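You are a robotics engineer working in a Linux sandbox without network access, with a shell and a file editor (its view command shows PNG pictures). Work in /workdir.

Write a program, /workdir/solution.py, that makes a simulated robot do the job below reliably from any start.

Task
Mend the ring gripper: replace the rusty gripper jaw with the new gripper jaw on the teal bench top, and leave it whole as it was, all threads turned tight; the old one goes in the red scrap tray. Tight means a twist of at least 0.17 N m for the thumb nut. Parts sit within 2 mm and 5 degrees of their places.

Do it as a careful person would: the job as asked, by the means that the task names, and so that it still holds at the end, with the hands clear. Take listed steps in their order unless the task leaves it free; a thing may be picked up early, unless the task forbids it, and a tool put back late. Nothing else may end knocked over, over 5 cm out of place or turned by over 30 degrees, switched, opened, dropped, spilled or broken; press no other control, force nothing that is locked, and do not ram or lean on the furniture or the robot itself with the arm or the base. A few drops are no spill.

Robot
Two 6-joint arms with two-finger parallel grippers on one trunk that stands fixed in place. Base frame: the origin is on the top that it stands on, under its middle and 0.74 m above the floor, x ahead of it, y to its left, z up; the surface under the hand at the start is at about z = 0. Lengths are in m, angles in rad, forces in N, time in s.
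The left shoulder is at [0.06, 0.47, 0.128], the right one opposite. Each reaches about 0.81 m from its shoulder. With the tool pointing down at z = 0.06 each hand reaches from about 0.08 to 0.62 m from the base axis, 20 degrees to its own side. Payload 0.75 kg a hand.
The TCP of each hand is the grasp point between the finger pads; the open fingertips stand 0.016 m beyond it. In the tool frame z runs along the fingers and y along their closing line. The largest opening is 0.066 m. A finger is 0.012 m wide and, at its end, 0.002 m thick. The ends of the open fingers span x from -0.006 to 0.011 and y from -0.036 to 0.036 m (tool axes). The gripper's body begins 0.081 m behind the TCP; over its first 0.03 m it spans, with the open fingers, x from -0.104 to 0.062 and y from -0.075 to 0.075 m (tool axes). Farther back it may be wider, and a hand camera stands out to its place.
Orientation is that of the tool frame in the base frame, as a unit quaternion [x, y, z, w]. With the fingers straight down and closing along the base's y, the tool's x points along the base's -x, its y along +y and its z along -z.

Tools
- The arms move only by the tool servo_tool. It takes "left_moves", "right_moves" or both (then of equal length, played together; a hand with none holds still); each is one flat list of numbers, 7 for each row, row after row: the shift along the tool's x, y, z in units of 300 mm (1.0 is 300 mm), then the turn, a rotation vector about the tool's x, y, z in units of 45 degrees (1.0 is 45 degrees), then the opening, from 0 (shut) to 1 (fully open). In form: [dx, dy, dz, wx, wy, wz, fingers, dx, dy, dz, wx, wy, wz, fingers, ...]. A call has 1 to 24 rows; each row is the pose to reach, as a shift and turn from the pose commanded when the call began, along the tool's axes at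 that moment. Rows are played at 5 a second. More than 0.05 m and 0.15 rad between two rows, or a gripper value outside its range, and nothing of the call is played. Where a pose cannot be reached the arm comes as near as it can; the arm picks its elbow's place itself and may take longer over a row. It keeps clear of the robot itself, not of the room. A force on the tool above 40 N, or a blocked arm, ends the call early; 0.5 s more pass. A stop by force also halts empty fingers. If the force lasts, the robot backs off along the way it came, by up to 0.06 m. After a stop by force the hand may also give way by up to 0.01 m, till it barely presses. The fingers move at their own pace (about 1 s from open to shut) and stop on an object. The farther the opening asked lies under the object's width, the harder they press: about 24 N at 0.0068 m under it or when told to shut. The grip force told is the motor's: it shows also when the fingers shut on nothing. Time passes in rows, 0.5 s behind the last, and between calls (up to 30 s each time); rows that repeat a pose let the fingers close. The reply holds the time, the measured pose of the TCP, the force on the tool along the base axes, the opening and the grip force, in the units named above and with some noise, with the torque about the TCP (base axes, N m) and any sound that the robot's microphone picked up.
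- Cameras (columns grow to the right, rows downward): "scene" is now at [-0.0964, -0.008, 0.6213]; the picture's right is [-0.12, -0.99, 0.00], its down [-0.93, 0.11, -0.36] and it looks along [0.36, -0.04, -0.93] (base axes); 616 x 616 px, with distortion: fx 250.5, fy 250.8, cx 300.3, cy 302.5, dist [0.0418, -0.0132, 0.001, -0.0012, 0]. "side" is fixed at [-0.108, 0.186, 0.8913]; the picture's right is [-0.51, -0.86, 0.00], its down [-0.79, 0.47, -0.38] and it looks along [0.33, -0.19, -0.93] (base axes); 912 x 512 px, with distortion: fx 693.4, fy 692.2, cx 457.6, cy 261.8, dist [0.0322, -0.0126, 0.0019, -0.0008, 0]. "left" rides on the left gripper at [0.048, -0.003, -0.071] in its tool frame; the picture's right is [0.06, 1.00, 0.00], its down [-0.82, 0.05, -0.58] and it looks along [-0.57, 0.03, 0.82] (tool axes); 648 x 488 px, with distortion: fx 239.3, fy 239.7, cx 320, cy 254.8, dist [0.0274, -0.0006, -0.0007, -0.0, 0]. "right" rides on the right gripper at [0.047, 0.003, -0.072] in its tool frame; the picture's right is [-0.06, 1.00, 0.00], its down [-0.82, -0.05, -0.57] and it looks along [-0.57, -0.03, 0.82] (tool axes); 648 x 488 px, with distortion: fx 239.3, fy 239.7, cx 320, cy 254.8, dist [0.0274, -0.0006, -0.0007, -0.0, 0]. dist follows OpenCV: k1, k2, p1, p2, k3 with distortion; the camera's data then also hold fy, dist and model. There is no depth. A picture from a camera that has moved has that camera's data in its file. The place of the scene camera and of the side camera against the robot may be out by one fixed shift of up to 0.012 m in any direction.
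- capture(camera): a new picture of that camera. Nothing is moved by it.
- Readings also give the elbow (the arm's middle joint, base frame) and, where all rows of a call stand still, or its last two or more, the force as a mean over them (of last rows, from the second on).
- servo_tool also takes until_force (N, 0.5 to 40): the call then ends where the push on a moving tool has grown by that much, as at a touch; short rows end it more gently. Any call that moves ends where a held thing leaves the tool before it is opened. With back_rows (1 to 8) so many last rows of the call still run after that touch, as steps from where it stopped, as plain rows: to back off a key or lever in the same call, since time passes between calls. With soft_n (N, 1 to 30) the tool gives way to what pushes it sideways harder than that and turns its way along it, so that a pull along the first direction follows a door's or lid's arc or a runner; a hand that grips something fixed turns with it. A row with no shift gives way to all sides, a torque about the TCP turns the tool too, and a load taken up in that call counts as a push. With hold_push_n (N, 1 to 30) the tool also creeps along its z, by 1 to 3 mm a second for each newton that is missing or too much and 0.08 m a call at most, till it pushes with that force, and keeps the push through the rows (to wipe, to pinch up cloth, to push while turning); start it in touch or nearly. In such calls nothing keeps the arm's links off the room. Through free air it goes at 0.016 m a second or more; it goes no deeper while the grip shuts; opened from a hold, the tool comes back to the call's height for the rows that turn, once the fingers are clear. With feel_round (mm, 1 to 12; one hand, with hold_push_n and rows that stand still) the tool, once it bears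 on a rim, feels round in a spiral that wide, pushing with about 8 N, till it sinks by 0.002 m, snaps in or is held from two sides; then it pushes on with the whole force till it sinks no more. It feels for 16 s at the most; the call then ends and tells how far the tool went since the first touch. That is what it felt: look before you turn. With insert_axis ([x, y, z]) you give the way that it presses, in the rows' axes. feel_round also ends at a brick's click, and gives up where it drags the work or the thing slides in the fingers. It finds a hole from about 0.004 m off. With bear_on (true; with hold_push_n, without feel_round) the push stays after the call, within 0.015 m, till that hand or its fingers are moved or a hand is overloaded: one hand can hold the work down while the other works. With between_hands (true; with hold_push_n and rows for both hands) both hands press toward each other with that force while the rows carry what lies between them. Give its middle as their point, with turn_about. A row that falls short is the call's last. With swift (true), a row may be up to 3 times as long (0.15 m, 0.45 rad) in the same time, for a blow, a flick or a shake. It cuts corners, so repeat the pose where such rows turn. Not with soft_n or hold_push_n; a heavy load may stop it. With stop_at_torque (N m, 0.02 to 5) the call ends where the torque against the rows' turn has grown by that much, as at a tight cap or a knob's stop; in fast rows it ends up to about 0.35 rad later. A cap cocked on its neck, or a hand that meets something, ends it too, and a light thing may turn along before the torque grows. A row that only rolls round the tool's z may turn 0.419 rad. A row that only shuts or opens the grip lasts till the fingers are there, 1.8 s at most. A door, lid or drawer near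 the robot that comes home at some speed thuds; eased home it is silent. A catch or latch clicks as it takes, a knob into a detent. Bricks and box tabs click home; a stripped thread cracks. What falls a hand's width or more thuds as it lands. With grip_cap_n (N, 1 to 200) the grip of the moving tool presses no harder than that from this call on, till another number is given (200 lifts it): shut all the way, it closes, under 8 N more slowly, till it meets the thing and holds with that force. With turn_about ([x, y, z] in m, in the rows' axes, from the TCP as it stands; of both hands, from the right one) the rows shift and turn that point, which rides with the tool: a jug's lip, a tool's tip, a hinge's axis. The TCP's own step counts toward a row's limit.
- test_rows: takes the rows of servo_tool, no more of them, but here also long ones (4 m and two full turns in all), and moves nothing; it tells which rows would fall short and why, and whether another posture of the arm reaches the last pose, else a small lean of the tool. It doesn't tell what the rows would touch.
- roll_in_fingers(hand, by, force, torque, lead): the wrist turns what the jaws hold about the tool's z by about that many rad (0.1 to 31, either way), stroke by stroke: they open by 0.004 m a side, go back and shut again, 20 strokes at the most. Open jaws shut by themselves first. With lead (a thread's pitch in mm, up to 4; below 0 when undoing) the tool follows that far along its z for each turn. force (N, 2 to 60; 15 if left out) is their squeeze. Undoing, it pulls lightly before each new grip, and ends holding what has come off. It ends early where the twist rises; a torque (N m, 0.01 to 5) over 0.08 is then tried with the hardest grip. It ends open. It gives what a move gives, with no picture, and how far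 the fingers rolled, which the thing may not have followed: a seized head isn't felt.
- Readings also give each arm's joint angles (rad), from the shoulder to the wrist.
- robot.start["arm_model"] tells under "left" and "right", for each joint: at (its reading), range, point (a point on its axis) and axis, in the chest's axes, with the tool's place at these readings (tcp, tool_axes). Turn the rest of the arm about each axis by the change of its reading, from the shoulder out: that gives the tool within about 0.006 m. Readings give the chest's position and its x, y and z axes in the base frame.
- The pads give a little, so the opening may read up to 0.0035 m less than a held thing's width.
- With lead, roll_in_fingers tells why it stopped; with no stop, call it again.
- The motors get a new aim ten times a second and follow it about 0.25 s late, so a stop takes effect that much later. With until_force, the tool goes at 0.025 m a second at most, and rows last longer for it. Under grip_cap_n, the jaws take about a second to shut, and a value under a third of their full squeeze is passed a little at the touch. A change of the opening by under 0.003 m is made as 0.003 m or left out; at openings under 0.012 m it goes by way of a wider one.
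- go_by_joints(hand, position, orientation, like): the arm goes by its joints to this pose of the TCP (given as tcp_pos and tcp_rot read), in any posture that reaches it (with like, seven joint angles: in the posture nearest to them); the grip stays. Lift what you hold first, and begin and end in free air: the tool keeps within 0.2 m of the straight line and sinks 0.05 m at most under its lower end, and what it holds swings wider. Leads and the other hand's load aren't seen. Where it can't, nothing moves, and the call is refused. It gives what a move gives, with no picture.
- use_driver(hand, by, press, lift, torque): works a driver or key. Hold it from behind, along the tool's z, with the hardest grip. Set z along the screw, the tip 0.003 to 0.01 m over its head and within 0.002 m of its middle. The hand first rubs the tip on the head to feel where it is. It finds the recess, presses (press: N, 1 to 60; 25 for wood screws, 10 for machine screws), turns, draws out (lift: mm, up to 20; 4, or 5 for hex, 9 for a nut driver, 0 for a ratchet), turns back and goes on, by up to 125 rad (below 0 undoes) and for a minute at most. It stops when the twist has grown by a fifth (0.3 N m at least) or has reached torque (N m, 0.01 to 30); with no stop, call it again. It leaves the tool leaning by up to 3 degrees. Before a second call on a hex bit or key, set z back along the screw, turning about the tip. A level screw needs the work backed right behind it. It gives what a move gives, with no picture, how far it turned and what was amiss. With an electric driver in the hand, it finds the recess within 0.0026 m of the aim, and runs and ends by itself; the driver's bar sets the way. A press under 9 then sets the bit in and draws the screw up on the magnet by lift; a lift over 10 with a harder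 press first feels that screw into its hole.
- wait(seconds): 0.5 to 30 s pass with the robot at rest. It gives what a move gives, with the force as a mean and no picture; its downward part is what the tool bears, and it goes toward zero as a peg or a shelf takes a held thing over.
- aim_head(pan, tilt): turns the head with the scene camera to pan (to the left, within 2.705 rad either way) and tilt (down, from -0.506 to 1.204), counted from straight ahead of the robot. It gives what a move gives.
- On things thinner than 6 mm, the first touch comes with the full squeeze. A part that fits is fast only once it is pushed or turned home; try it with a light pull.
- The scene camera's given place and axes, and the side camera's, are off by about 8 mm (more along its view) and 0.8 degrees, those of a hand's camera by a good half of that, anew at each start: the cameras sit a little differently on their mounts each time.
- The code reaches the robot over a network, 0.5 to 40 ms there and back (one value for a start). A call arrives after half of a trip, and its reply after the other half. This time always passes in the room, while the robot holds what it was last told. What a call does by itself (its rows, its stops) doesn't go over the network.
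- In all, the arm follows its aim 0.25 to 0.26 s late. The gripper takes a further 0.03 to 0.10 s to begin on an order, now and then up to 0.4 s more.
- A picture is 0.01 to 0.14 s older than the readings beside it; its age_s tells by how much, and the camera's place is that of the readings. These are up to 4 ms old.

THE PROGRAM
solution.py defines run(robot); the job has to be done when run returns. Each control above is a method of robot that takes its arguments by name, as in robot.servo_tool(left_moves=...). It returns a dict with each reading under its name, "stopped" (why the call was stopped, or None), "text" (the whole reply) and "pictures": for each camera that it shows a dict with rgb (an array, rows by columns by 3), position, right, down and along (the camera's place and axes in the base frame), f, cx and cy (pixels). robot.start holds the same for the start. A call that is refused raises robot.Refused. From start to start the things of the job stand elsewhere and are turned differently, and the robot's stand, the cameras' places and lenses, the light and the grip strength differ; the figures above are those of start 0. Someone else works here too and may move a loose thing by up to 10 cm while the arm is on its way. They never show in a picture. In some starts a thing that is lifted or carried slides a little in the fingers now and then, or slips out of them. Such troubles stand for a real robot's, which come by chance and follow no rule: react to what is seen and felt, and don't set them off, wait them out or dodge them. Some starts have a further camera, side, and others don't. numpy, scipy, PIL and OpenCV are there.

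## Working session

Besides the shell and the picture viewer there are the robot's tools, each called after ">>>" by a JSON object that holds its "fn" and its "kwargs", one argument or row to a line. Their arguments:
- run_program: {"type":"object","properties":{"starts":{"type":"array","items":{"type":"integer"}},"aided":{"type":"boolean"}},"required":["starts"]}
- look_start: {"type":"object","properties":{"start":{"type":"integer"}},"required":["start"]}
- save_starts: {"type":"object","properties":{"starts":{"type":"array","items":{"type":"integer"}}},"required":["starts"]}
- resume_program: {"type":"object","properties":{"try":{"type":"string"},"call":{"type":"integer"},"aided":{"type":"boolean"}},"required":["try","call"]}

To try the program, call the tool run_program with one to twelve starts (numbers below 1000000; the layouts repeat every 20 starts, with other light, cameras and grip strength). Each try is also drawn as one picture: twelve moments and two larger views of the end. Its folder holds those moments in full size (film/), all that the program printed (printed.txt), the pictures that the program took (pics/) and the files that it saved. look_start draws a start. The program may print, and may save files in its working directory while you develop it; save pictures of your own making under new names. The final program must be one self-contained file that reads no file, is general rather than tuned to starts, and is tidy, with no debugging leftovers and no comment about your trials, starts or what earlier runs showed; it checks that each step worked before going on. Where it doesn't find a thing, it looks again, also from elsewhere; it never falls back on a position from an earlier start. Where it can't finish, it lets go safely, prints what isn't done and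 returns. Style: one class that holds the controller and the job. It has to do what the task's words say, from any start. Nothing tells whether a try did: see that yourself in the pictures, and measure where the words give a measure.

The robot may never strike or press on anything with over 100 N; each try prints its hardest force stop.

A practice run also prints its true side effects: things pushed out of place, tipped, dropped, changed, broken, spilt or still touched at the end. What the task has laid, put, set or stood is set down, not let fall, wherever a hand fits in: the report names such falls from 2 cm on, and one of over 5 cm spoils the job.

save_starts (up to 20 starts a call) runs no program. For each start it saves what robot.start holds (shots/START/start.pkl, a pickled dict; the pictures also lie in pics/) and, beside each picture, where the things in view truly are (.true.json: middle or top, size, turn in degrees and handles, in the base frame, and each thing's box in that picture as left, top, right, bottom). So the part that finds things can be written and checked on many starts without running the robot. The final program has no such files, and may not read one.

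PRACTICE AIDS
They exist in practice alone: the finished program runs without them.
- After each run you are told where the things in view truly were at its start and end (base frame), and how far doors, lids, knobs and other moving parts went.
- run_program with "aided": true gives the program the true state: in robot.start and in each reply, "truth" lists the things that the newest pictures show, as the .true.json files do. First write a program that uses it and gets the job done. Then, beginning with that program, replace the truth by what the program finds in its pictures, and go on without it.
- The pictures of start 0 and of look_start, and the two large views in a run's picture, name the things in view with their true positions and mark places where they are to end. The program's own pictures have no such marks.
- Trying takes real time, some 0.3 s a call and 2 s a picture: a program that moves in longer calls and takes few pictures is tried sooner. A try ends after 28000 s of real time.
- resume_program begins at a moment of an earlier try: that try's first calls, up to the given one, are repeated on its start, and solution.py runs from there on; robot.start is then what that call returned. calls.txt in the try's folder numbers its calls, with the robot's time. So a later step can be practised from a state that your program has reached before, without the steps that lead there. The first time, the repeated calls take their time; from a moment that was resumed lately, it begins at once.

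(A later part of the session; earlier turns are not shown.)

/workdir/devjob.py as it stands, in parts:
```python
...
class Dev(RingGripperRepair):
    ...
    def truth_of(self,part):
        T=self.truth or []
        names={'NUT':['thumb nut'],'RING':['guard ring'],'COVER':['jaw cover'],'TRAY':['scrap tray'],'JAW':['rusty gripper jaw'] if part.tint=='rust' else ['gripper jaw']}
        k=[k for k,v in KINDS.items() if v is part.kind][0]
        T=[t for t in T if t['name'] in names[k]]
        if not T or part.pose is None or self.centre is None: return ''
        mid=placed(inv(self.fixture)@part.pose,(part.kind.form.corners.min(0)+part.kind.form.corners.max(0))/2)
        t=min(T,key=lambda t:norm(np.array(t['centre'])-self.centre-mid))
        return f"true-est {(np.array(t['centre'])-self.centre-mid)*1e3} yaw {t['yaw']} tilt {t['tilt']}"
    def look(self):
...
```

```bash
cd /workdir && for s in 0 3 6; do grep "accept scrap\|> visit\|> find s" runs/022_start$s/trace.txt | sed 's/  */ /g' | cut -c1-150 | head -9; done; grep -B12 -m1 "TROUBLE.*make out" runs/022_start13/trace.txt | sed 's/  */ /g' | cut -c1-150;  awk '/== fit the guard/{p=1} p' runs/022_start8/trace.txt | grep -v "> follow\|> land\|> line\|look#" | sed 's/  */ /g; s/sag.*//; s/true-est/T/' | cut -c1-150 | sed -n 10,44p
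```

```text
 3 6.5 accept scrap tray True 0.78/82 at [ -8.7 -190.5 -1.8 0.2 0.2 70.8] 
 326 452.8 > visit [150.2 29. 60. ] 0
 356 498.4 accept scrap tray True 1.00/36 [ 0.6 0.8 -0.7 -0. 0.4 -0. ] at [ -8.1 -189.7 -2.4 0.5 0.5 70.7] true-est [-0.1 -1.2 2.4] yaw -109.0 tilt 0
 364 505.1 accept scrap tray False 1.00/24 [ 0.6 -0.9 1.3 -0.4 0. 0.1] at [ -7.4 -190.6 -1.1 0.2 0.7 70.9] 
 364 505.1 accept scrap tray False 0.62/10 [12.3 29.9 2.5 -0.1 -0.6 -0.1] at [ 4.3 -159.8 0. -0. 0. 70.7] 
 364 505.1 > find scrap tray
 364 505.1 > visit [ 142.1 -160.7 -0. ]
 368 513.5 accept scrap tray False 0.45/22 [-13.1 -37. 3.9 -0.1 -0.6 0. ] at [ -21.2 -226.7 1.4 0. 0. 70.8] 
 369 513.5 > visit [ 142.5 -164.2 15. ]
 3 3.5 accept scrap tray True 0.70/73 at [ -42.3 -204.5 -1. -0. 0.4 58.6] 
 324 441.2 > visit [150.6 -71.9 60. ] 0
 345 466.4 accept scrap tray True 1.00/36 [ 0.1 -1.8 1.8 0.3 -0.3 0.1] at [ -42.2 -206.3 0.8 0.1 0.1 58.7] true-est [ 0.4 -0.4 -0.8] yaw -121.0 tilt 0
 357 475.7 accept scrap tray False 0.96/22 [-0. -1.2 -0.9 0.1 -0. 0.2] at [ -42.3 -207.5 -0.1 0.2 -0. 58.9] 
 357 475.7 accept scrap tray False 0.94/17 [20.9 33. -0.9 0.7 -0.6 -0.6] at [ -21.3 -173.3 -0.1 0.4 -0.8 58.1] 
 357 475.7 > find scrap tray
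 357 475.7 > visit [ 108.4 -278.2 0. ]
 360 480.7 accept scrap tray False 0.37/22 [ 5.2 -17.1 0.7 -0.1 -0.3 17.9] at [ -37. -223.3 1.5 -0.2 -0.1 76.7] 
 361 480.7 > visit [ 109.4 -280.9 15. ]
 3 6.3 accept scrap tray True 0.79/83 at [-112.6 -294. -2. 0.7 0.2 -74.6] 
 336 466.4 > visit [251. 33.4 60. ] 0
 365 508.5 accept scrap tray True 1.00/28 [ 1.6 1.2 -1.2 -0.4 -0.1 -0.4] at [-111. -292.8 -3.2 0.4 -0.2 -75. ] true-est [0.4 0.2 3.2] yaw -75.0 tilt 0
 375 516.5 accept scrap tray False 0.95/19 [0. 1.7 0.7 0.6 0.5 0.9] at [-110.9 -291.1 -2.5 0.6 0.6 -74.1] 
 375 516.5 accept scrap tray False 1.00/14 [ 9.5 -29.4 3.2 -0.5 0.3 0. ] at [-101.5 -322.3 0. -0.2 -0.2 -75. ] 
 375 516.5 > find scrap tray
 375 516.5 > visit [ 140. -259.4 -0. ]
 378 520.5 accept scrap tray False 0.43/29 [ 11.1 -41.2 2.9 0. -0.2 0.2] at [ -99.9 -334.1 -0.3 0.6 -0.3 -74.8] 
 379 520.5 > visit [ 139.6 -261.6 15. ]
 386 533.6 > discover . new jaw
 386 533.6 accept new jaw True 0.86/119 at [ 18.4 -165.4 -0.2 -0.3 -0. 92.9] true-est [-0.2 0.4 0.2] yaw 93.0 tilt 0
 386 533.6 > travel [240. 451.2 290. ]
 387 539.0 > calibrate
 387 539.0 > travel [276.9 25.2 190. ]
 389 543.6 look#43 loc=False 0.71/50 corr [ 0. 0. 0. 0. -0. 0.]
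 389 543.6 > travel [276.9 25.2 190. ]
 391 546.6 look#44 loc=False 0.70/49 corr [ 0. 0. 0. -0. -0. 0.]
 391 546.6 > travel [276.9 25.2 190. ]
 393 552.0 look#45 loc=True 0.77/428 corr [ 2.2 -0.5 -1.9 -0.9 -1.4 -0.9]
 393 552.0 > travel [248.8 -38.9 150. ]
 395 555.2 look#46 loc=True 0.80/439 corr [ 0.8 1.1 0.8 -0.2 0.5 -0.2]
 395 555.2 TROUBLE Trouble('the right hand does not make out the ring gripper')
 593 708.3 > travel [ 98.1 78. 125.5]
 load 0.79/120x2 held [ 3.2 -0.1 22.3] tilt [-0. 0.] to seat [-3.7 -0.7 40.9 -0.2 -0.5 1.8] T [ 0.8 -0.4 0.1] yaw -93.0 tilt 1
 load 0.78/118x2 held [ 3.2 -0.1 22.2] tilt [-0. 0.] to seat [ 0.5 -0.7 23. -0.6 -0.1 0.9] T [ 0.5 -0.4 -0. ] yaw -95.0 tilt 0
 load 0.79/120x2 held [ 3.2 -0. 22.2] tilt [-0. 0.1] to seat [-0.2 -0.3 21.4 -0.5 -0.1 1.5] T [ 0.2 0.2 -0.4] yaw -97.0 tilt 0
 load 0.79/119x2 held [ 3.2 -0. 22.2] tilt [-0. 0.1] to seat [-0.1 -0.4 22.5 -0.7 -0.1 0.1] T [ 0.1 0.3 -0.5] yaw -98.0 tilt 1
 606 719.0 dip 2.8 moved [-0.1 0.5 -1.1] F [0.2 2.9 1.6] 
 607 719.7 dip 4.6 moved [ 0.1 1. -4.5] F [-0.9 8. -2. ] 
 608 720.5 dip 6.4 moved [ 0.1 1.1 -5.6] F [0.6 4.8 0.3] 
 609 721.2 dip 8.2 moved [ 0.1 1.1 -7.8] F [-0.7 6.8 0. ] 
 609 721.2 < False
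 load 0.82/113x2 held [ 3.2 -0. 22.3] tilt [0.1 0. ] to seat [-0.2 -0.1 14. -0.4 -0.1 -0.1] T [ 0.2 -0. -0. ] yaw -98.0 tilt 0
 612 722.9 dip 2.8 moved [ 0.2 0.1 -0.5] F [0.9 0.8 4.2] 
 613 723.6 dip 4.6 moved [ 0.1 -0.2 -0.5] F [-1. 10.3 5.1] 
 614 724.3 dip 6.4 moved [ 0.1 -0.2 -0.5] F [0.3 8.6 7.6] 
 615 725.0 dip 8.1 moved [ 0.1 -0.3 -0.6] F [-0.3 12.5 9.4] 
 616 725.8 dip 9.9 moved [ 0.1 -0.3 -0.6] F [ 0.8 9.7 12.6] 
 616 725.8 < True
 617 726.5 dip -3.5 moved [-0.1 -0.3 3.6] F [ 1.3 -4.3 -4.7] 
 load 0.78/119x2 held [ 3.1 -0. 22.2] tilt [0.2 0. ] to seat [-0. -0.7 16.8 -0.6 -0.1 -0.6] T [ 0. -0.5 0.2] yaw -98.0 tilt 1
 load 0.81/113x2 held [ 3.1 -0.1 22.3] tilt [ 0.3 -0. ] to seat [-0.2 -0. 13.3 0. 0. -0.1] T [ 0.2 0. -0.3] yaw -98.0 tilt 0
 624 730.3 dip 2.8 moved [-0.1 -0.9 -0.2] F [-0.7 3.7 5.3] 
 625 731.0 dip 4.6 moved [-0.1 -0.9 -0.2] F [-1.4 10. 4.1] 
 626 731.8 dip 6.4 moved [ 0. -0.9 -0.2] F [-0.8 7.3 9.6] 
 627 732.5 dip 8.2 moved [ 0. -1. -0.2] F [-1.1 13. 10.6] 
 627 732.5 < True
 628 733.2 dip -3.5 moved [ 0. -0.1 3.2] F [ 2.1 -3.8 -5.5] 
 load 0.78/120x2 held [ 3.1 -0. 22.2] tilt [ 0.4 -0. ] to seat [ 0. -1.4 16.3 -0.5 -0. -0.1] T [-0. 0.3 -0.3] yaw -98.0 tilt 0
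 load 0.79/112x2 held [ 3.1 -0. 22.2] tilt [ 0.5 -0. ] to seat [-0.1 -0.4 14.9 -0.2 0. -0.1] T [0.1 0.3 0.1] yaw -98.0 tilt 0
 632 734.8 dip 2.8 moved [-0. -0. -1.5] F [-1. 5. 3.3] 
 633 735.5 dip 4.6 moved [-0. -0.1 -1.5] F [-0.2 7.6 4. ] 
 634 736.2 dip 6.4 moved [-0. -0.4 -1.6] F [-1.2 12.3 6.1] 
 634 736.2 < True
 635 736.9 dip -3.5 moved [ 0. -0.3 3.7] F [ 1. -2.8 -5.9] 
 load 0.81/124x2 held [ 3.1 -0. 22.2] tilt [ 0.8 -0. ] to seat [ 0.1 -1.1 16.9 -0.6 -0. -0.1] T [-0. -0. 0.1] yaw -98.0 tilt 1
 load 0.83/118x2 held [ 3.1 -0. 22.2] tilt [ 0.8 -0.1] to seat [-0.2 0.1 15.5 -0.2 0. -0.2] T [ 0.2 -0.1 -0.5] yaw -98.0 tilt 0
```

```bash
cd /workdir && ls && cat build.sh && wc -l part*.py job.py devjob.py && cat part1.py
```

```text
__pycache__
an1.py
an10.py
an11.py
an12.py
an13.py
an14.py
an15.py
an16.py
an17.py
an18.py
an19.py
an2.py
an20.py
an21.py
an22.py
an23.py
an24.py
an25.py
an26.py
an27.py
an28.py
an29.py
an3.py
an30.py
an4.py
an5.py
an6.py
an7.py
an8.py
an9.py
band.pkl
base.py
build.sh
calls.py
core.py
core_v1.py
dbg.py
dev.py
devjob.py
ed.py
fing.pkl
fitgeo.py
g2.py
geo.py
job.py
kin.pkl
layouts.txt
mock.py
mont.py
part1.py
part2.py
part3.py
part4.py
pics
replay.pkl
runs
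shots
slides.py
solution.py
start0
v
vis.py
#!/bin/sh
cd /workdir && cat part1.py part2.py part3.py > base.py && cat base.py part4.py > job.py && python -c "import job" && wc -l job.py
   120 part1.py
   403 part2.py
   101 part3.py
   787 part4.py
  1411 job.py
   122 devjob.py
  2944 total
"""Replaces the rusty jaw of the ring gripper.

All places are reckoned in a frame that is tied to the ring gripper as the scene camera first sees it. The
hand cameras measure the arms' errors against it, and every part is measured by fitting its edges.
"""
import itertools
from functools import partial
from types import SimpleNamespace as Record

import cv2
import numpy as np
from numpy.linalg import inv, norm

MM, DEG, TURN = 0.001, np.pi / 180, 2 * np.pi
HANDS = ('left', 'right')
SAME = np.eye(4)

# ---- The robot ------------------------------------------------------------------------------
JOINTS = [0, 1, 3, 4, 5, 6]                                 # the readings that belong to real joints
FRICTION = np.array([2, 19, 7.0, 1.5, 3.5, 6.0]) * 1e-3     # lag of a moving joint behind its aim
JERK = np.array([1.3, 3, 2.5, 1.5, 2, 2.5]) * 1e-3          # scatter of a joint's small steps
FULL_OPENING, REACH = 66 * MM, (180 * MM, 560 * MM)
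FINGER = np.array([[9.1, 0.19, 15.5], [-0.89, -0.11, 14.74],        # corners of a finger's outline:
                   [15.34, 17.73, -20], [-15.8, 3.99, -25]]) * MM   # two at the tip, two farther up
FINGER_BALLS = np.array([[4, 1, 11, 5], [3, 3, 0, 9], [0, 8, -20, 15], [0, 14, -50, 20]]) * MM
HAND_BALLS = np.array([[0, 55, -88, 28], [0, -55, -88, 28], [0, 0, -90, 30], [45, 0, -80, 20], [-45, 0, -125, 26],
                       [-82, 12, -120, 28], [-82, -12, -120, 28], [0, 0, -150, 40], [0, 0, -200, 45]]) * MM

# ---- The ring gripper, in its own frame -----------------------------------------------------
STUDS = [45 * MM * np.array([np.cos(a), np.sin(a)]) for a in np.radians([90, 210, 330])]
SLOTS = np.radians([30, 150, 270])
JAW_RADIUS, JAW_SEAT, COVER_SEAT, RING_SEAT, NUT_SEAT = 25.5 * MM, 42 * MM, 60 * MM, 65 * MM, 69 * MM
PITCH, THREAD = 1 * MM, 6 * MM
TRAY_FLOOR = 4 * MM

# ---- Ways of working ------------------------------------------------------------------------
MARGIN, OVERHEAD, HOVER = 8 * MM, 15 * MM, 50 * MM          # room kept beside things, over them, and before a grip
CLEAR, GIVE = 2.5 * MM, 0.010                               # height before a landing; the shoulder's lag at a touch
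BENCH_GRID = np.stack(np.meshgrid(np.arange(-20, 60), np.arange(-60, 60), 0), -1)[:, :, 0] * 10 * MM
NUT_GRIP = 104 * MM                                         # height of the tool while it turns a nut
SEATING_TORQUE, TIGHT_TORQUE = 0.10, 0.125                  # a nut meets its seat; the wrist's reading at a tight one

# ---- Colours, as bounds on log(red / green), log(green / blue) and brightness against the bench's
TINTS = dict(teal=((-1.0, -0.2), (-0.35, 0.3), (0.2, 9)), orange=((0.3, 1.0), (0.55, 2.5), (0.35, 9)),
             red=((0.55, 2.0), (-0.4, 0.35), (0.15, 9)), brass=((-0.6, 0.4), (0.4, 2.5), (0.15, 9)),
             rust=((0.2, 0.8), (0.1, 0.7), (0.1, 0.9)), steel=((-0.17, 0.17), (-0.2, 0.2), (0.65, 9)))


class Trouble(Exception):
    """A step of the job did not work."""


# ---- Poses ----------------------------------------------------------------------------------
def frame(place=(0, 0, 0), turn=(0, 0, 0)):
    pose = np.eye(4)
    pose[:3, :3] = cv2.Rodrigues(np.array(turn, float))[0]
    pose[:3, 3] = place
    return pose


def standing(x, y, z=0.0, yaw=0.0):
    return frame((x, y, z), (0, 0, yaw))


def pointing_down(place, yaw):
    """Tool pose with the fingers down and the hand's camera looking toward yaw."""
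    return frame(place, (0, 0, yaw)) @ np.diag([-1.0, 1, -1, 1])


def turn_of(pose):
    r = pose[:3, :3]
    axis = np.array([r[2, 1] - r[1, 2], r[0, 2] - r[2, 0], r[1, 0] - r[0, 1]]) / 2
    sine, cosine = norm(axis), (np.trace(r) - 1) / 2
    if cosine < -0.9:
        return cv2.Rodrigues(r)[0].ravel()
    return axis * (np.arctan2(sine, cosine) / sine if sine > 1e-9 else 1)


def yaw_of(pose):
    return np.arctan2(pose[1, 0], pose[0, 0])


def heading(tool):
    """The yaw toward which the hand's camera looks."""
    return np.arctan2(-tool[0, 1], tool[1, 1])


def tilt_of(pose):
    return np.arccos(np.clip(pose[2, 2], -1, 1))


def wrapped(angle, period=TURN):
    return (angle + period / 2) % period - period / 2


def gap(pose, goal):
    """Shift and turn, in the axes of the common frame, that take pose to goal."""
    return np.r_[goal[:3, 3] - pose[:3, 3], turn_of(goal @ inv(pose))]


def nudged(pose, step):
    moved = frame(turn=step[3:]) @ pose
    moved[:3, 3] = pose[:3, 3] + step[:3]
    return moved


def lifted(pose, height):
    return frame((0, 0, height)) @ pose


def placed(pose, points):
    return np.asarray(points) @ pose[:3, :3].T + pose[:3, 3]


def spread(shift, turn, axes=SAME):
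    """Covariance of a pose from its standard deviations along and about the given axes."""
    both = np.kron(np.eye(2), axes[:3, :3])
    return both @ np.diag(np.r_[np.broadcast_to(shift, 3), np.broadcast_to(turn, 3)] ** 2) @ both.T
```

```bash
cd /workdir && cat part2.py
```

```text
# ---- Shapes: edges to look for in pictures, and solids that hide them -------------------------
def circle(x, y, z, radius, count, dark=0):
    """Edge points as rows of place, direction and darker side (1 inside, -1 outside, 0 unknown)."""
    a = np.arange(count) * TURN / count
    zero = np.zeros(count)
    return np.c_[x + radius * np.cos(a), y + radius * np.sin(a), zero + z, -np.sin(a), np.cos(a), zero, zero + dark]


def line(start, end, count, dark=0):
    start, way = np.array(start, float), np.subtract(end, start)
    along = (np.arange(count)[:, None] + 0.5) / count
    return np.c_[start + way * along, np.tile(np.r_[way / norm(way), dark], (count, 1))]


def rectangle(x0, x1, y0, y1, z, pitch, margin):
    corners = np.array([(x0, y0, z), (x1, y0, z), (x1, y1, z), (x0, y1, z)], float)
    sides = []
    for start, end in zip(corners, np.roll(corners, -1, 0)):
        length = norm(end - start)
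        trim = (end - start) * margin / length
        sides.append(line(start + trim, end - trim, max(2, round((length - 2 * margin) / pitch))))
    return np.vstack(sides)


def box_edges(x0, x1, y0, y1, z0, z1):
    uprights = [line((x, y, z0 + 1), (x, y, z1 - 1), int((z1 - z0) / 3)) for x in (x0, x1) for y in (y0, y1)]
    return np.vstack([rectangle(x0, x1, y0, y1, z1, 1.5, 0.8)] + uprights)


def shape(edges, tubes=(), boxes=(), rounds=()):
    """Takes millimetres. A tube is x, y, z0, z1, outer and inner radius; a box is x0, x1, y0, y1, z0, z1.

    Tubes and boxes hide what lies behind them; rounds (x, y, z0, z1, radius) are cylinders seen by their outline.
    """
    edges = np.vstack(edges)
    edges[:, :3] *= MM
    corners = [circle(x, y, z, outer, 12)[:, :3] for x, y, z0, z1, outer, _ in tubes for z in (z0, z1)]
    corners += [list(itertools.product(box[:2], box[2:4], box[4:])) for box in boxes]
    return Record(edges=edges, tubes=np.reshape(tubes, (-1, 6)) * MM, boxes=np.reshape(boxes, (-1, 6)) * MM,
                  rounds=np.reshape(rounds, (-1, 5)) * MM, corners=np.vstack(corners or [edges[:, :3] / MM]) * MM)


def outline(form, eye):
    """The edges of a shape, with the outlines of its rounds as they look from eye."""
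    edges = [form.edges]
    for x, y, z0, z1, radius in form.rounds:
        low, high = (circle(x, y, z, radius, int(12 + 1400 * radius)) for z in (z0, z1))
        facing = ((eye - low[:, :3])[:, :2] * (low[:, :2] - (x, y))).sum(1) > 0
        edges += [high[facing != (eye[2] > z1)], low[facing != (eye[2] < z0)]]
        bearing, distance = np.arctan2(eye[1] - y, eye[0] - x), np.hypot(eye[0] - x, eye[1] - y)
        if distance > 1.5 * radius:
            for a in bearing + np.arccos(radius / distance) * np.array([-1, 1]):
                foot = np.array([x + radius * np.cos(a), y + radius * np.sin(a), 0])
                edges.append(line(foot + (0, 0, z0), foot + (0, 0, z1), int((z1 - z0) / (3 * MM)) + 1))
    return np.vstack(edges)


def hidden(points, eye, form, skin=0.25 * MM):
    """Which points a shape hides from eye; all in the shape's frame."""
    ray = eye - points
    ray[np.abs(ray) < 1e-9] = 1e-9
    covered = np.zeros(len(points), bool)
    for x, y, z0, z1, outer, inner in form.tubes:
        cuts = (np.array([[z0 + skin], [z1 - skin]]) - points[:, 2]) / ray[:, 2]
        enter, leave = np.maximum(cuts.min(0), 0), np.minimum(cuts.max(0), 1)
        start, way = points[:, :2] - (x, y), ray[:, :2]
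        nearest = np.clip(-(start * way).sum(1) / (way * way).sum(1), enter, leave)
        radii = norm(start + way * np.array([nearest, enter, leave])[..., None], axis=2)
        covered |= (leave > enter) & (radii[0] < outer - skin) & (radii.max(0) > inner + skin * (inner > 0))
    for box in form.boxes:
        cuts = (np.array([box[0::2] + skin, box[1::2] - skin])[:, None] - points) / ray
        covered |= np.minimum(cuts.max(0).min(1), 1) > np.maximum(cuts.min(0).max(1), 0)
    return covered


def distance_to(form, points):
    """How far points lie outside a shape's solids (bores count as filled); all in the shape's frame."""
    points = points[:, None]
    tubes, boxes = form.tubes, form.boxes
    aside = norm(points[..., :2] - tubes[:, :2], axis=2) - tubes[:, 4]
    above = np.maximum(points[..., 2] - tubes[:, 3], tubes[:, 2] - points[..., 2])
    beyond = np.concatenate([np.stack([aside, above, np.minimum(aside, 0)], 2),
                             np.maximum(points - boxes[:, 1::2], boxes[:, 0::2] - points)], 1)
    return (norm(np.maximum(beyond, 0), axis=2) + np.minimum(beyond.max(2), 0)).min(1)


def body_shape():
    studs = np.array(STUDS) / MM
    screws = itertools.product((-54.3, 54.3), (-68.4, 68.4))
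    posts = [(x, y, *size) for x, y in studs for size in ((49.6, 60, 6), (60, 76.8, 3))]
    return shape([rectangle(-66.4, 66.4, -80.44, 80.44, 9.4, 4, 8), circle(0, 0, 49.6, 55.05, 70)]
                 + [circle(x, y, 11.9, 5.15, 12, 1) for x, y in screws],
                 tubes=[(0, 0, 9.4, 49.6, 55.05, 0)] + [(*post, 0) for post in posts],
                 boxes=[(-66.4, 66.4, -80.44, 80.44, 0, 9.4)], rounds=posts)


def flange_shape(thickness, height, collar, bore):
    return shape([circle(0, 0, height, bore, 36), circle(0, 0, height, collar, 36), circle(0, 0, 0, bore, 24)]
                 + [circle(x, y, thickness, 3.2, 14) for x, y in np.array(STUDS) / MM],
                 tubes=[(0, 0, 0, thickness, 55, bore), (0, 0, 0, height, collar, bore)],
                 rounds=[(0, 0, 0, thickness, 55)])


def nut_shape():
    return shape([circle(0, 0, 34, 2.9, 12, 1), circle(0, 0, 34, 10.67, 28)],
                 tubes=[(0, 0, 22.2, 34, 10.7, 0), (0, 0, 0, 22.2, 6.5, 0)],
                 rounds=[(0, 0, 22.2, 33, 10.87), (0, 0, 0, 22.2, 6.55)])


def jaw_shape():
    blocks = [(-16.5, 16.5, -7, 7, 0, 17.7), (-16.5, -9.5, -5, 5, 17.7, 39.8), (-16.5, -11.5, -4, 4, 39.8, 48)]
    return shape([box_edges(*block) for block in blocks] + [rectangle(-16.5, 16.5, -7, 7, 0, 2, 0.8)], boxes=blocks)


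def tray_shape():
    walls = [(-65, -61, -50, 50), (61, 65, -50, 50), (-65, 65, -50, -46), (-65, 65, 46, 50)]
    return shape([rectangle(-65, 65, -50, 50, z, 6, 6) for z in (0, 30)], boxes=[(*wall, 0, 30) for wall in walls])


def grips(x, height, ahead, yaws):
    """Tool poses in a part's frame that hold its point x this far along the tool's x; millimetres and degrees."""
    return [pointing_down((x * MM, 0, height * MM), yaw * DEG) @ frame((-ahead * MM, 0, 0)) for yaw in yaws]


def resting(form, *turns):
    """Poses in which a shape lies on the bench, turned by these rotation vectors, with its middle over the origin."""
    poses = []
    for turn in turns:
        corners = placed(frame(turn=np.radians(turn)), form.corners)
        poses.append(frame(-np.r_[corners[:, :2].mean(0) * any(turn), corners[:, 2].min()], np.radians(turn)))
    return poses


def kind(form, area, yaws, turns=(), **handling):
    """A kind of thing: how it may stand and how large it looks (cm2), and how it is held and fitted."""
    return Record(form=form, area=area, yaws=np.radians(yaws), rests=resting(form, (0, 0, 0), *turns), **handling)


def tolerances(aside, up, tilt, yaw):
    return np.r_[aside * MM, aside * MM, up * MM, tilt * DEG, tilt * DEG, yaw * DEG]


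def thing(name, what, tint, seat=None):
    """Its state is 'home' in its seat, 'threaded' part way, 'held' in a hand, 'loose' at its pose, or 'lost'."""
    return Record(name=name, kind=what, tint=tint, seat=seat, state='lost' if seat is None else 'home',
                  pose=None, held=None)


BODY = body_shape()
MAST_FOOT = shape([circle(0, 0, 35, 52.5, 40)], tubes=[(0, 0, 0, 35, 52.5, 0), (0, 0, 35, 95, 41, 0)])
MAST_POLE = shape([circle(0, 0, 0, 21, 4)], tubes=[(0, 0, z, z + 100, 21, 0) for z in range(0, 500, 100)])
SHOULDER = shape([circle(0, 0, 0, 115, 4)], tubes=[(0, 0, 0, 30, 115, 0), (0, 0, 30, 170, 75, 0)])
MAST = [(MAST_FOOT, SAME), (MAST_POLE, frame((-0.008, 0, 0.09), (0, -0.24, 0)))]
LEAFLET = shape([line((0, -210, 0), (0, 210, 0), 2)], boxes=[(0, 30, y, y + 105, 0, 300) for y in range(-210, 210, 105)])
LEAFLET_LEAN = 27 * DEG

# width: as the fingers read it; space: the free radius it needs on the bench; catches: the heights over its
# seat at which it sticks unless it is lined up within its tolerance.
TRAY = kind(tray_shape(), (40, 400), range(-90, 90, 6))
RING = kind(flange_shape(4, 20, 25.9, 22.5), (30, 200), range(-60, 60, 4), grips=grips(0, 22, 3, (270, 30, 150)),
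            width=50.6 * MM, opening=66 * MM, space=80 * MM, catches=(19 * MM, 11.8 * MM),
            tolerance=tolerances(0.5, 1.2, 0.8, 0.5))
COVER = kind(flange_shape(5, 24, 21.8, 18.25), (30, 200), range(-60, 60, 4), grips=grips(0, 23, 3, (270, 30, 150)),
             width=43 * MM, opening=60 * MM, space=80 * MM, catches=(16.8 * MM,),
             tolerance=tolerances(0.5, 1.2, 0.8, 0.5))
NUT = kind(nut_shape(), (1, 20), range(0, 360, 15), [(85, 0, 0), (180, 0, 0)], grips=grips(0, 29, 1, range(0, 360, 30)),
           width=20.8 * MM, opening=32 * MM, space=45 * MM, catches=(8.8 * MM,), tolerance=tolerances(0.7, 1.2, 1.2, 20))
JAW = kind(jaw_shape(), (0.6, 20), range(0, 360, 10), [(90, 0, 0), (-90, 0, 0), (0, -90, 0), (0, 133, 0)],
           grips=grips(-2.5, 24, 4, (180, 0)), width=13.2 * MM, opening=28 * MM, space=50 * MM, catches=(7.6 * MM,),
           tolerance=tolerances(0.45, 1.2, 1, 0.7))


# ---- Pictures -------------------------------------------------------------------------------
def make_view(picture):
    pose = np.eye(4)
    pose[:3] = np.c_[picture['right'], picture['down'], picture['along'], picture['position']]
    rgb = np.asarray(picture['rgb'], np.uint8)
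    return Record(rgb=rgb, tone=cv2.GaussianBlur(np.sqrt(rgb.astype(np.float32) + 4), (0, 0), 0.5),
                  pose=frame(pose[:3, 3], turn_of(pose)), dist=np.array(picture.get('dist', np.zeros(5))),
                  matrix=np.array([[picture['f'], 0, picture['cx']],
                                   [0, picture.get('fy', picture['f']), picture['cy']], [0, 0, 1]]),
                  blind=np.zeros(rgb.shape[:2], bool), slopes=None, colours=None)


def pixels(view, points):
    seen = placed(inv(view.pose), points)
    x, y = np.moveaxis(seen[..., :2] / np.maximum(seen[..., 2:], 1e-3), -1, 0)
    r2 = np.minimum(x * x + y * y, 5)
    k1, k2, p1, p2, k3 = view.dist
    radial = 1 + r2 * (k1 + r2 * (k2 + r2 * k3))
    bent = np.stack([x * radial + 2 * p1 * x * y + p2 * (r2 + 2 * x * x),
                     y * radial + 2 * p2 * x * y + p1 * (r2 + 2 * y * y)], -1)
    return bent * view.matrix.diagonal()[:2] + view.matrix[:2, 2]


def on_level(view, spots, height):
    """Where the rays through these pixels meet a level plane."""
    flat = cv2.undistortPoints(np.array(spots, float).reshape(-1, 1, 2), view.matrix, view.dist).reshape(-1, 2)
    rays = np.c_[flat, np.ones(len(flat))] @ view.pose[:3, :3].T
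    return view.pose[:3, 3] + rays * (height - view.pose[2, 3]) / np.minimum(rays[:, 2:], -1e-3)


def in_sight(view, spots, margin=3):
    height, width = view.blind.shape
    inside = ((spots >= margin) & (spots < (width - margin, height - margin))).all(-1)
    inside[inside] = ~view.blind[spots[inside, 1].astype(int), spots[inside, 0].astype(int)]
    return inside


def shown(view, mask, points):
    """Which points are in sight at pixels of the mask."""
    spots = pixels(view, points)
    seen = in_sight(view, spots)
    seen[seen] = mask[spots[seen, 1].round().astype(int), spots[seen, 0].round().astype(int)]
    return seen


def tinted(view, tint):
    """The pixels of a colour; the teal of the bench sets the picture's colour balance and brightness."""
    if view.colours is None:
        red, green, blue = np.moveaxis(cv2.blur(view.rgb, (3, 3)).astype(np.float32) + 8, -1, 0)
        view.colours = np.stack([np.log(red / green), np.log(green / blue), green], -1)
        bench = view.colours[(view.colours[..., 0] < -0.18) & (np.abs(view.colours[..., 1]) < 0.25)]
        usual = np.median(bench, 0) if len(bench) > 3000 else (-0.36, 0, 130)
        view.colours = (view.colours - (usual[0] + 0.38, usual[1] + 0.04, 0)) / (1, 1, usual[2])
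    low, high = np.transpose(TINTS[tint])
    return ((view.colours > low) & (view.colours < high)).all(-1) & ~view.blind


def covered(view, solids, grow=0):
    """The pixels that the convex outlines of [(shape, pose)] cover."""
    mask = np.zeros(view.blind.shape, np.uint8)
    for form, pose in solids:
        corners = placed(pose, form.corners)
        corners = corners[placed(inv(view.pose), corners)[:, 2] > 0.02]
        if len(corners) > 2:
            cv2.fillConvexPoly(mask, cv2.convexHull(pixels(view, corners).round().astype(np.int32)), 1)
    return cv2.dilate(mask, np.ones((2 * grow + 1, 2 * grow + 1), np.uint8)) > 0


def patches(view, mask, area, height):
    """Places, at this height, of the mask's patches with an area in the given range (cm2); the largest first."""
    mask = cv2.morphologyEx(mask.astype(np.uint8), cv2.MORPH_CLOSE, np.ones((3, 3), np.uint8))
    _, _, stats, centres = cv2.connectedComponentsWithStats(mask)
    if len(centres) < 2:
        return []
    places = on_level(view, centres[1:], height)
    areas = stats[1:, cv2.CC_STAT_AREA] * (100 * placed(inv(view.pose), places)[:, 2] / view.matrix[0, 0]) ** 2
    within = (areas > area[0]) & (areas < area[1]) & (stats[1:, cv2.CC_STAT_AREA] > 8)
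    within &= (places[:, 0] > -0.1) & (places[:, 0] < 0.6) & (np.abs(places[:, 1]) < 0.5)
    return list(places[within][np.argsort(-areas[within])])


def visible_edges(view, parts, pose, blockers=()):
    """Edge points of rigidly joined parts [(shape, pose within the whole)] that the view should show."""
    eye, rows = view.pose[:3, 3], []
    for form, within in parts:
        where = pose @ within
        edges = outline(form, placed(inv(where), eye))
        rows.append(np.c_[placed(where, edges[:, :3]), edges[:, 3:6] @ where[:3, :3].T, edges[:, 6]])
    rows = np.vstack(rows)
    rows = rows[in_sight(view, pixels(view, rows[:, :3]))]
    for form, where in [(form, pose @ within) for form, within in parts] + list(blockers):
        back = inv(where)
        rows = rows[~hidden(placed(back, rows[:, :3]), placed(back, eye), form)]
    spots = pixels(view, rows[:, :3])
    along = pixels(view, rows[:, :3] + 1e-4 * rows[:, 3:6]) - spots
    across = along[:, ::-1] * (-1, 1) / np.maximum(norm(along, axis=1, keepdims=True), 1e-9)
    return Record(points=rows[:, :3], spots=spots, across=across, dark=rows[:, 6])


def find_edges(view, edges, reach):
    """How far across each expected edge the picture's edge lies, and whether there is one."""
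    steps = np.arange(-reach - 1, reach + 1.01, 0.5)
    along = edges.across[:, None, ::-1] * (-1, 1)
    rays = edges.spots[:, None] + steps[:, None] * edges.across[:, None]
    profile = sum(cv2.remap(view.tone, (rays + side * along).astype(np.float32), None, cv2.INTER_LINEAR,
                            borderMode=cv2.BORDER_REPLICATE) for side in (-1, 0, 1)) / 3
    change = profile[:, 2:] - profile[:, :-2]
    strength = norm(change, axis=2)
    middle, steps = strength[:, 1:-1], steps[2:-2]
    peak = (middle >= strength[:, :-2]) & (middle > strength[:, 2:]) & (middle > 0.25)
    peak &= change[:, 1:-1].sum(2) * edges.dark[:, None] >= 0
    score = peak * np.minimum(middle, 1.2) * np.exp(-(steps / reach) ** 2)
    best, row = score.argmax(1), np.arange(len(score))
    before, top, after = strength[row, best], strength[row, best + 1], strength[row, best + 2]
    offset = steps[best] + 0.25 * (before - after) / np.minimum(before - 2 * top + after, -1e-6)
    found = score.max(1) > 0
    return np.where(found, offset, 0), found


def fit_pose(view, parts, guess, doubt, blockers=(), reaches=(5, 3, 2, 2), start=None):
    """Pose of rigidly joined parts that best explains the picture's edges, given a guess and its covariance."""
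    pose = guess if start is None else start
    for reach in reaches:
        edges = visible_edges(view, parts, pose, blockers)
        if len(edges.points) < 8:
            return Record(pose=guess, doubt=doubt, share=0.0, count=0)
        offset, found = find_edges(view, edges, reach)
        pull = np.stack([((pixels(view, edges.points + 1e-5 * axis) - edges.spots) * edges.across).sum(1)
                         for axis in np.eye(3)], 1) / 1e-5
        slope = np.c_[pull, np.cross(edges.points - pose[:3, 3], pull)]
        drift, step = gap(guess, pose), np.zeros(6)
        for scale in (reach / 2, reach / 3, reach / 5, reach / 5):
            weight = found / (1 + ((offset - slope @ step) / scale) ** 2) / 0.7 ** 2
            knowledge = slope.T @ (slope * weight[:, None]) + inv(doubt)
            step = np.linalg.solve(knowledge, slope.T @ (weight * offset) - inv(doubt) @ drift)
        pose = nudged(pose, step)
    matched = found & (np.abs(offset - slope @ step) < 0.8)
    return Record(pose=pose, doubt=inv(knowledge), share=matched.mean(), count=int(matched.sum()))


def best_shift(view, edges, reach, border=60):
    """The shift in pixels, within reach, that lays the expected edges best on the picture's, and its score."""
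    if view.slopes is None:
        smooth = cv2.GaussianBlur(view.tone, (0, 0), 0.9)
        gx, gy = (cv2.Sobel(smooth, -1, *order) / 8 * ~view.blind[..., None] for order in ((1, 0), (0, 1)))
        view.slopes = [np.pad(np.clip(norm(c * gx + s * gy, axis=2) - norm(c * gy - s * gx, axis=2), 0, 0.5), border)
                       for c, s in circle(0, 0, 0, 1, 24)[:12, :2].astype(np.float32)]
    score = np.zeros((2 * reach + 1, 2 * reach + 1), np.float32)
    ways = np.round(np.arctan2(edges.across[:, 1], edges.across[:, 0]) / (15 * DEG)).astype(int) % 12
    for (u, v), way in zip(edges.spots.round().astype(int) + border - reach, ways):
        score += view.slopes[way][v:v + 2 * reach + 1, u:u + 2 * reach + 1]
    best = np.unravel_index(score.argmax(), score.shape)
    return np.array(best[::-1]) - reach, score.max() / (len(edges.spots) + 20)


def best_fit(view, parts, guesses, doubt, blockers, reach, keep=4):
    """Slides each guess sideways by up to reach pixels onto the picture's edges, and fits the most promising."""
    starts = []
    for guess in guesses:
        edges = visible_edges(view, parts, guess, blockers)
        if len(edges.points) >= 12:
            shift, score = best_shift(view, edges, reach)
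            middle = edges.spots.mean(0)
            here, there = on_level(view, [middle, middle + shift], edges.points[:, 2].mean())
            starts.append((score, frame(there - here) @ guess))
    starts.sort(key=lambda start: -start[0])
    fits = [fit_pose(view, parts, start, doubt, blockers) for _, start in starts[:keep]]
    return max(fits, key=merit, default=Record(pose=None, share=0.0, count=0))


def merit(fit):
    return fit.share * fit.count / (fit.count + 20)


def finger_corners(opening, side):
    return (FINGER + (0, opening / 2, 0)) * (1, side, 1)


def finger_shape(opening):
    edges = []
    for side in (1, -1):
        near, far, top, inner = finger_corners(opening, side) / MM
        edges += [line(near + 0.1 * (top - near), near + 0.75 * (top - near), 14, -side),
                  line(near + 0.2 * (far - near), near + 0.8 * (far - near), 5, side),
                  line(far + 0.05 * (inner - far), inner, 16, side)]
    return shape(edges)


def mask_fingers(view, tool, opening):
    """Marks the part of a hand camera's picture that the fingers may cover."""
    mask = np.zeros(view.blind.shape, np.uint8)
    for side in (1, -1):
        near, far, top, inner = pixels(view, placed(tool, finger_corners(opening, side)))
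        shoulder = near + 0.62 * (top - near)
        beyond = (side * 900, -25)
        polygon = [near, shoulder, shoulder + beyond, shoulder + (side * 900, 600), far + 4 * (inner - far), far]
        cv2.fillPoly(mask, [np.round(polygon).astype(np.int32)], 1)
    view.blind = cv2.dilate(mask, np.ones((7, 7), np.uint8)) > 0


def find_mast(view):
    """Pose of the mast's foot, by its outline against the bench."""
    bench = Record(**vars(view))
    bench.tone = cv2.GaussianBlur(np.dstack([2 * tinted(view, 'teal')] * 3).astype(np.float32), (0, 0), 0.7)
    bench.slopes = None
    fit = best_fit(bench, [(MAST_FOOT, SAME)], [SAME], spread((0.01, 0.01, 0.002), 0.1 * DEG), MAST[1:], 12)
    return standing(*fit.pose[:2, 3]) if fit.share > 0.6 else SAME


def find_leaflet(view, known):
    """Pose of the leaflet's foot line: the nearest long, straight border between the bench and paper."""
    xs, ys = np.arange(0.1, 0.7, 2.5 * MM), np.arange(-0.5, 0.5, 5 * MM)
    grid = np.stack(np.broadcast_arrays(xs[None], ys[:, None], 0.0), -1)
    bench, unknown = shown(view, tinted(view, 'teal'), grid), shown(view, known, grid)
    paper = shown(view, tinted(view, 'steel'), grid) & ~unknown
    border = grid[:, :-34][(bench | unknown)[:, :-34] & ~bench[:, 1:-33] & paper[:, 2:-32] & ~paper[:, :-34]
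                           & ~np.any([bench[:, i:i - 34] for i in range(2, 34)], 0)]
    lines = []
    for yaw in np.radians(np.arange(-45, 46)):
        ahead, along, _ = placed(standing(0, 0, 0, -yaw), border).T
        for distance in np.arange(0.1, 0.7, 4 * MM):
            on_line = np.sort(along[np.abs(ahead - distance) < 5 * MM])
            if len(on_line) > 25:
                lines.append((len(on_line), distance, yaw, on_line[1], on_line[-2]))
    if not lines:
        return None
    nearest = min(one[1] for one in lines)
    _, distance, yaw, low, high = max(one for one in lines if one[1] < nearest + 0.03)
    return standing(0, 0, 0, yaw) @ frame((distance, (low + high) / 2, 0), (0, LEAFLET_LEAN, 0))
```

```bash
cd /workdir && cat part3.py
```

```text
# ---- Arm kinematics ---------------------------------------------------------------------------
def forward(arm, angles):
    """Tool pose that the motors report at these angles, and its derivative by them."""
    pose, axes, points = np.eye(4), [], []
    for axis, point, change in zip(arm.axes, arm.points, angles - arm.rest_angles):
        axes.append(pose[:3, :3] @ axis)
        points.append(placed(pose, point))
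        joint = frame(turn=axis * change)
        joint[:3, 3] = point - joint[:3, :3] @ point
        pose = pose @ joint
    pose = pose @ arm.rest_pose
    return pose, np.vstack([np.cross(axes, pose[:3, 3] - np.array(points)).T, np.transpose(axes)])


def inverse(arm, goal, angles):
    """Angles near the given ones at which the motors report goal, or None."""
    angles = np.array(angles, float)
    for _ in range(30):
        pose, slope = forward(arm, angles)
        miss = gap(pose, goal)
        if np.abs(miss).max() < 2e-5:
            return angles
        step = np.linalg.solve(slope.T @ slope + 1e-6 * np.eye(6), slope.T @ miss)
        angles += step * min(1.0, 0.4 / np.abs(step).max())
    return None


def true_tool(arm, angles):
    """Where the tool really is at these joint readings, by what has been learnt about the arm."""
    return arm.shift @ arm.base @ forward(arm, angles + arm.offsets)[0]


def angles_for(arm, goal, spare=0.03):
    """Joint readings that put the tool truly at goal, elbow up and this far within the limits, or None."""
    goal = inv(arm.shift @ arm.base) @ goal
    angles = arm.rest_angles.copy()
    ahead, aim = arm.rest_pose[:2, 3] - arm.points[0, :2], goal[:2, 3] - arm.points[0, :2]
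    angles[0] += arm.axes[0, 2] * wrapped(np.arctan2(aim[1], aim[0]) - np.arctan2(ahead[1], ahead[0]))
    angles[1:5] = 0.4, 1.3, 0.0, 1.45
    pose, slope = forward(arm, angles)
    angles[5] += slope[5, 5] * wrapped(np.arctan2(goal[1, 1], goal[0, 1]) - np.arctan2(pose[1, 1], pose[0, 1]))
    angles = inverse(arm, goal, angles)
    if angles is None:
        return None
    angles = wrapped(angles - arm.offsets)
    return angles if (angles > arm.limits[:, 0] + spare).all() and (angles < arm.limits[:, 1] - spare).all() else None


def straight_path(arm, angles, goal):
    """Joint angles along which the tool goes in a straight line to goal, or None."""
    end = angles_for(arm, goal)
    if end is None:
        return None
    start, path = true_tool(arm, angles)[:3, 3], []
    count = int(max(norm(goal[:3, 3] - start) / (25 * MM), np.abs(end - angles).max() / 0.3))
    for part in np.arange(1, count + 1) / (count + 1):
        between = angles + (end - angles) * part
        pose = true_tool(arm, between)
        pose[:3, 3] = start + (goal[:3, 3] - start) * part
        straight = inverse(arm, inv(arm.shift @ arm.base) @ pose, between + arm.offsets)
        path.append(between if straight is None else straight - arm.offsets)
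    return path + [end]


def slope_at(arm, point=(0, 0, 0)):
    """How a point of the tool shifts and turns with each joint."""
    slope = np.kron(np.eye(2), arm.base[:3, :3]) @ forward(arm, arm.angles + arm.offsets)[1]
    slope[:3] += np.cross(slope[3:].T, true_tool(arm, arm.angles)[:3, :3] @ point).T
    return slope


def fine_step(arm, miss, tolerance, point):
    """The joint step that best makes up for a miss; joints scatter, so it uses only those that help more than that."""
    slope, miss = slope_at(arm, point) / tolerance[:, None], miss / tolerance
    scatter = norm(slope, axis=0) * JERK
    options = []
    for chosen in map(list, itertools.product((False, True), repeat=6)):
        if any(chosen):
            step = np.zeros(6)
            step[chosen] = np.linalg.lstsq(slope[:, chosen], miss, rcond=None)[0]
            options.append((norm(miss - slope @ step) ** 2 + norm(scatter[chosen]) ** 2, step))
    return min(options, key=lambda option: option[0])[1]


def hand_balls(opening, load=None):
    """Balls (place in the tool's frame, radius) that stand for the hand and for what it holds."""
    finger = FINGER_BALLS + (0, opening / 2, 0, 0)
    corners = placed(load.held, load.kind.form.corners) if load else np.zeros((0, 3))
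    return np.vstack([HAND_BALLS, finger, finger * (1, -1, 1, 1), np.c_[corners, np.zeros(len(corners))]])


def room(tool, balls, solids):
    """How far the balls keep from the solids [(shape, pose)]."""
    return min((distance_to(form, placed(inv(pose) @ tool, balls[:, :3])) - balls[:, 3]).min() for form, pose in solids)


def raised(tool, balls, level):
    """The tool pose lifted till all the balls are above level."""
    return lifted(tool, max(0, level - (placed(tool, balls[:, :3])[:, 2] - balls[:, 3]).min()))
```

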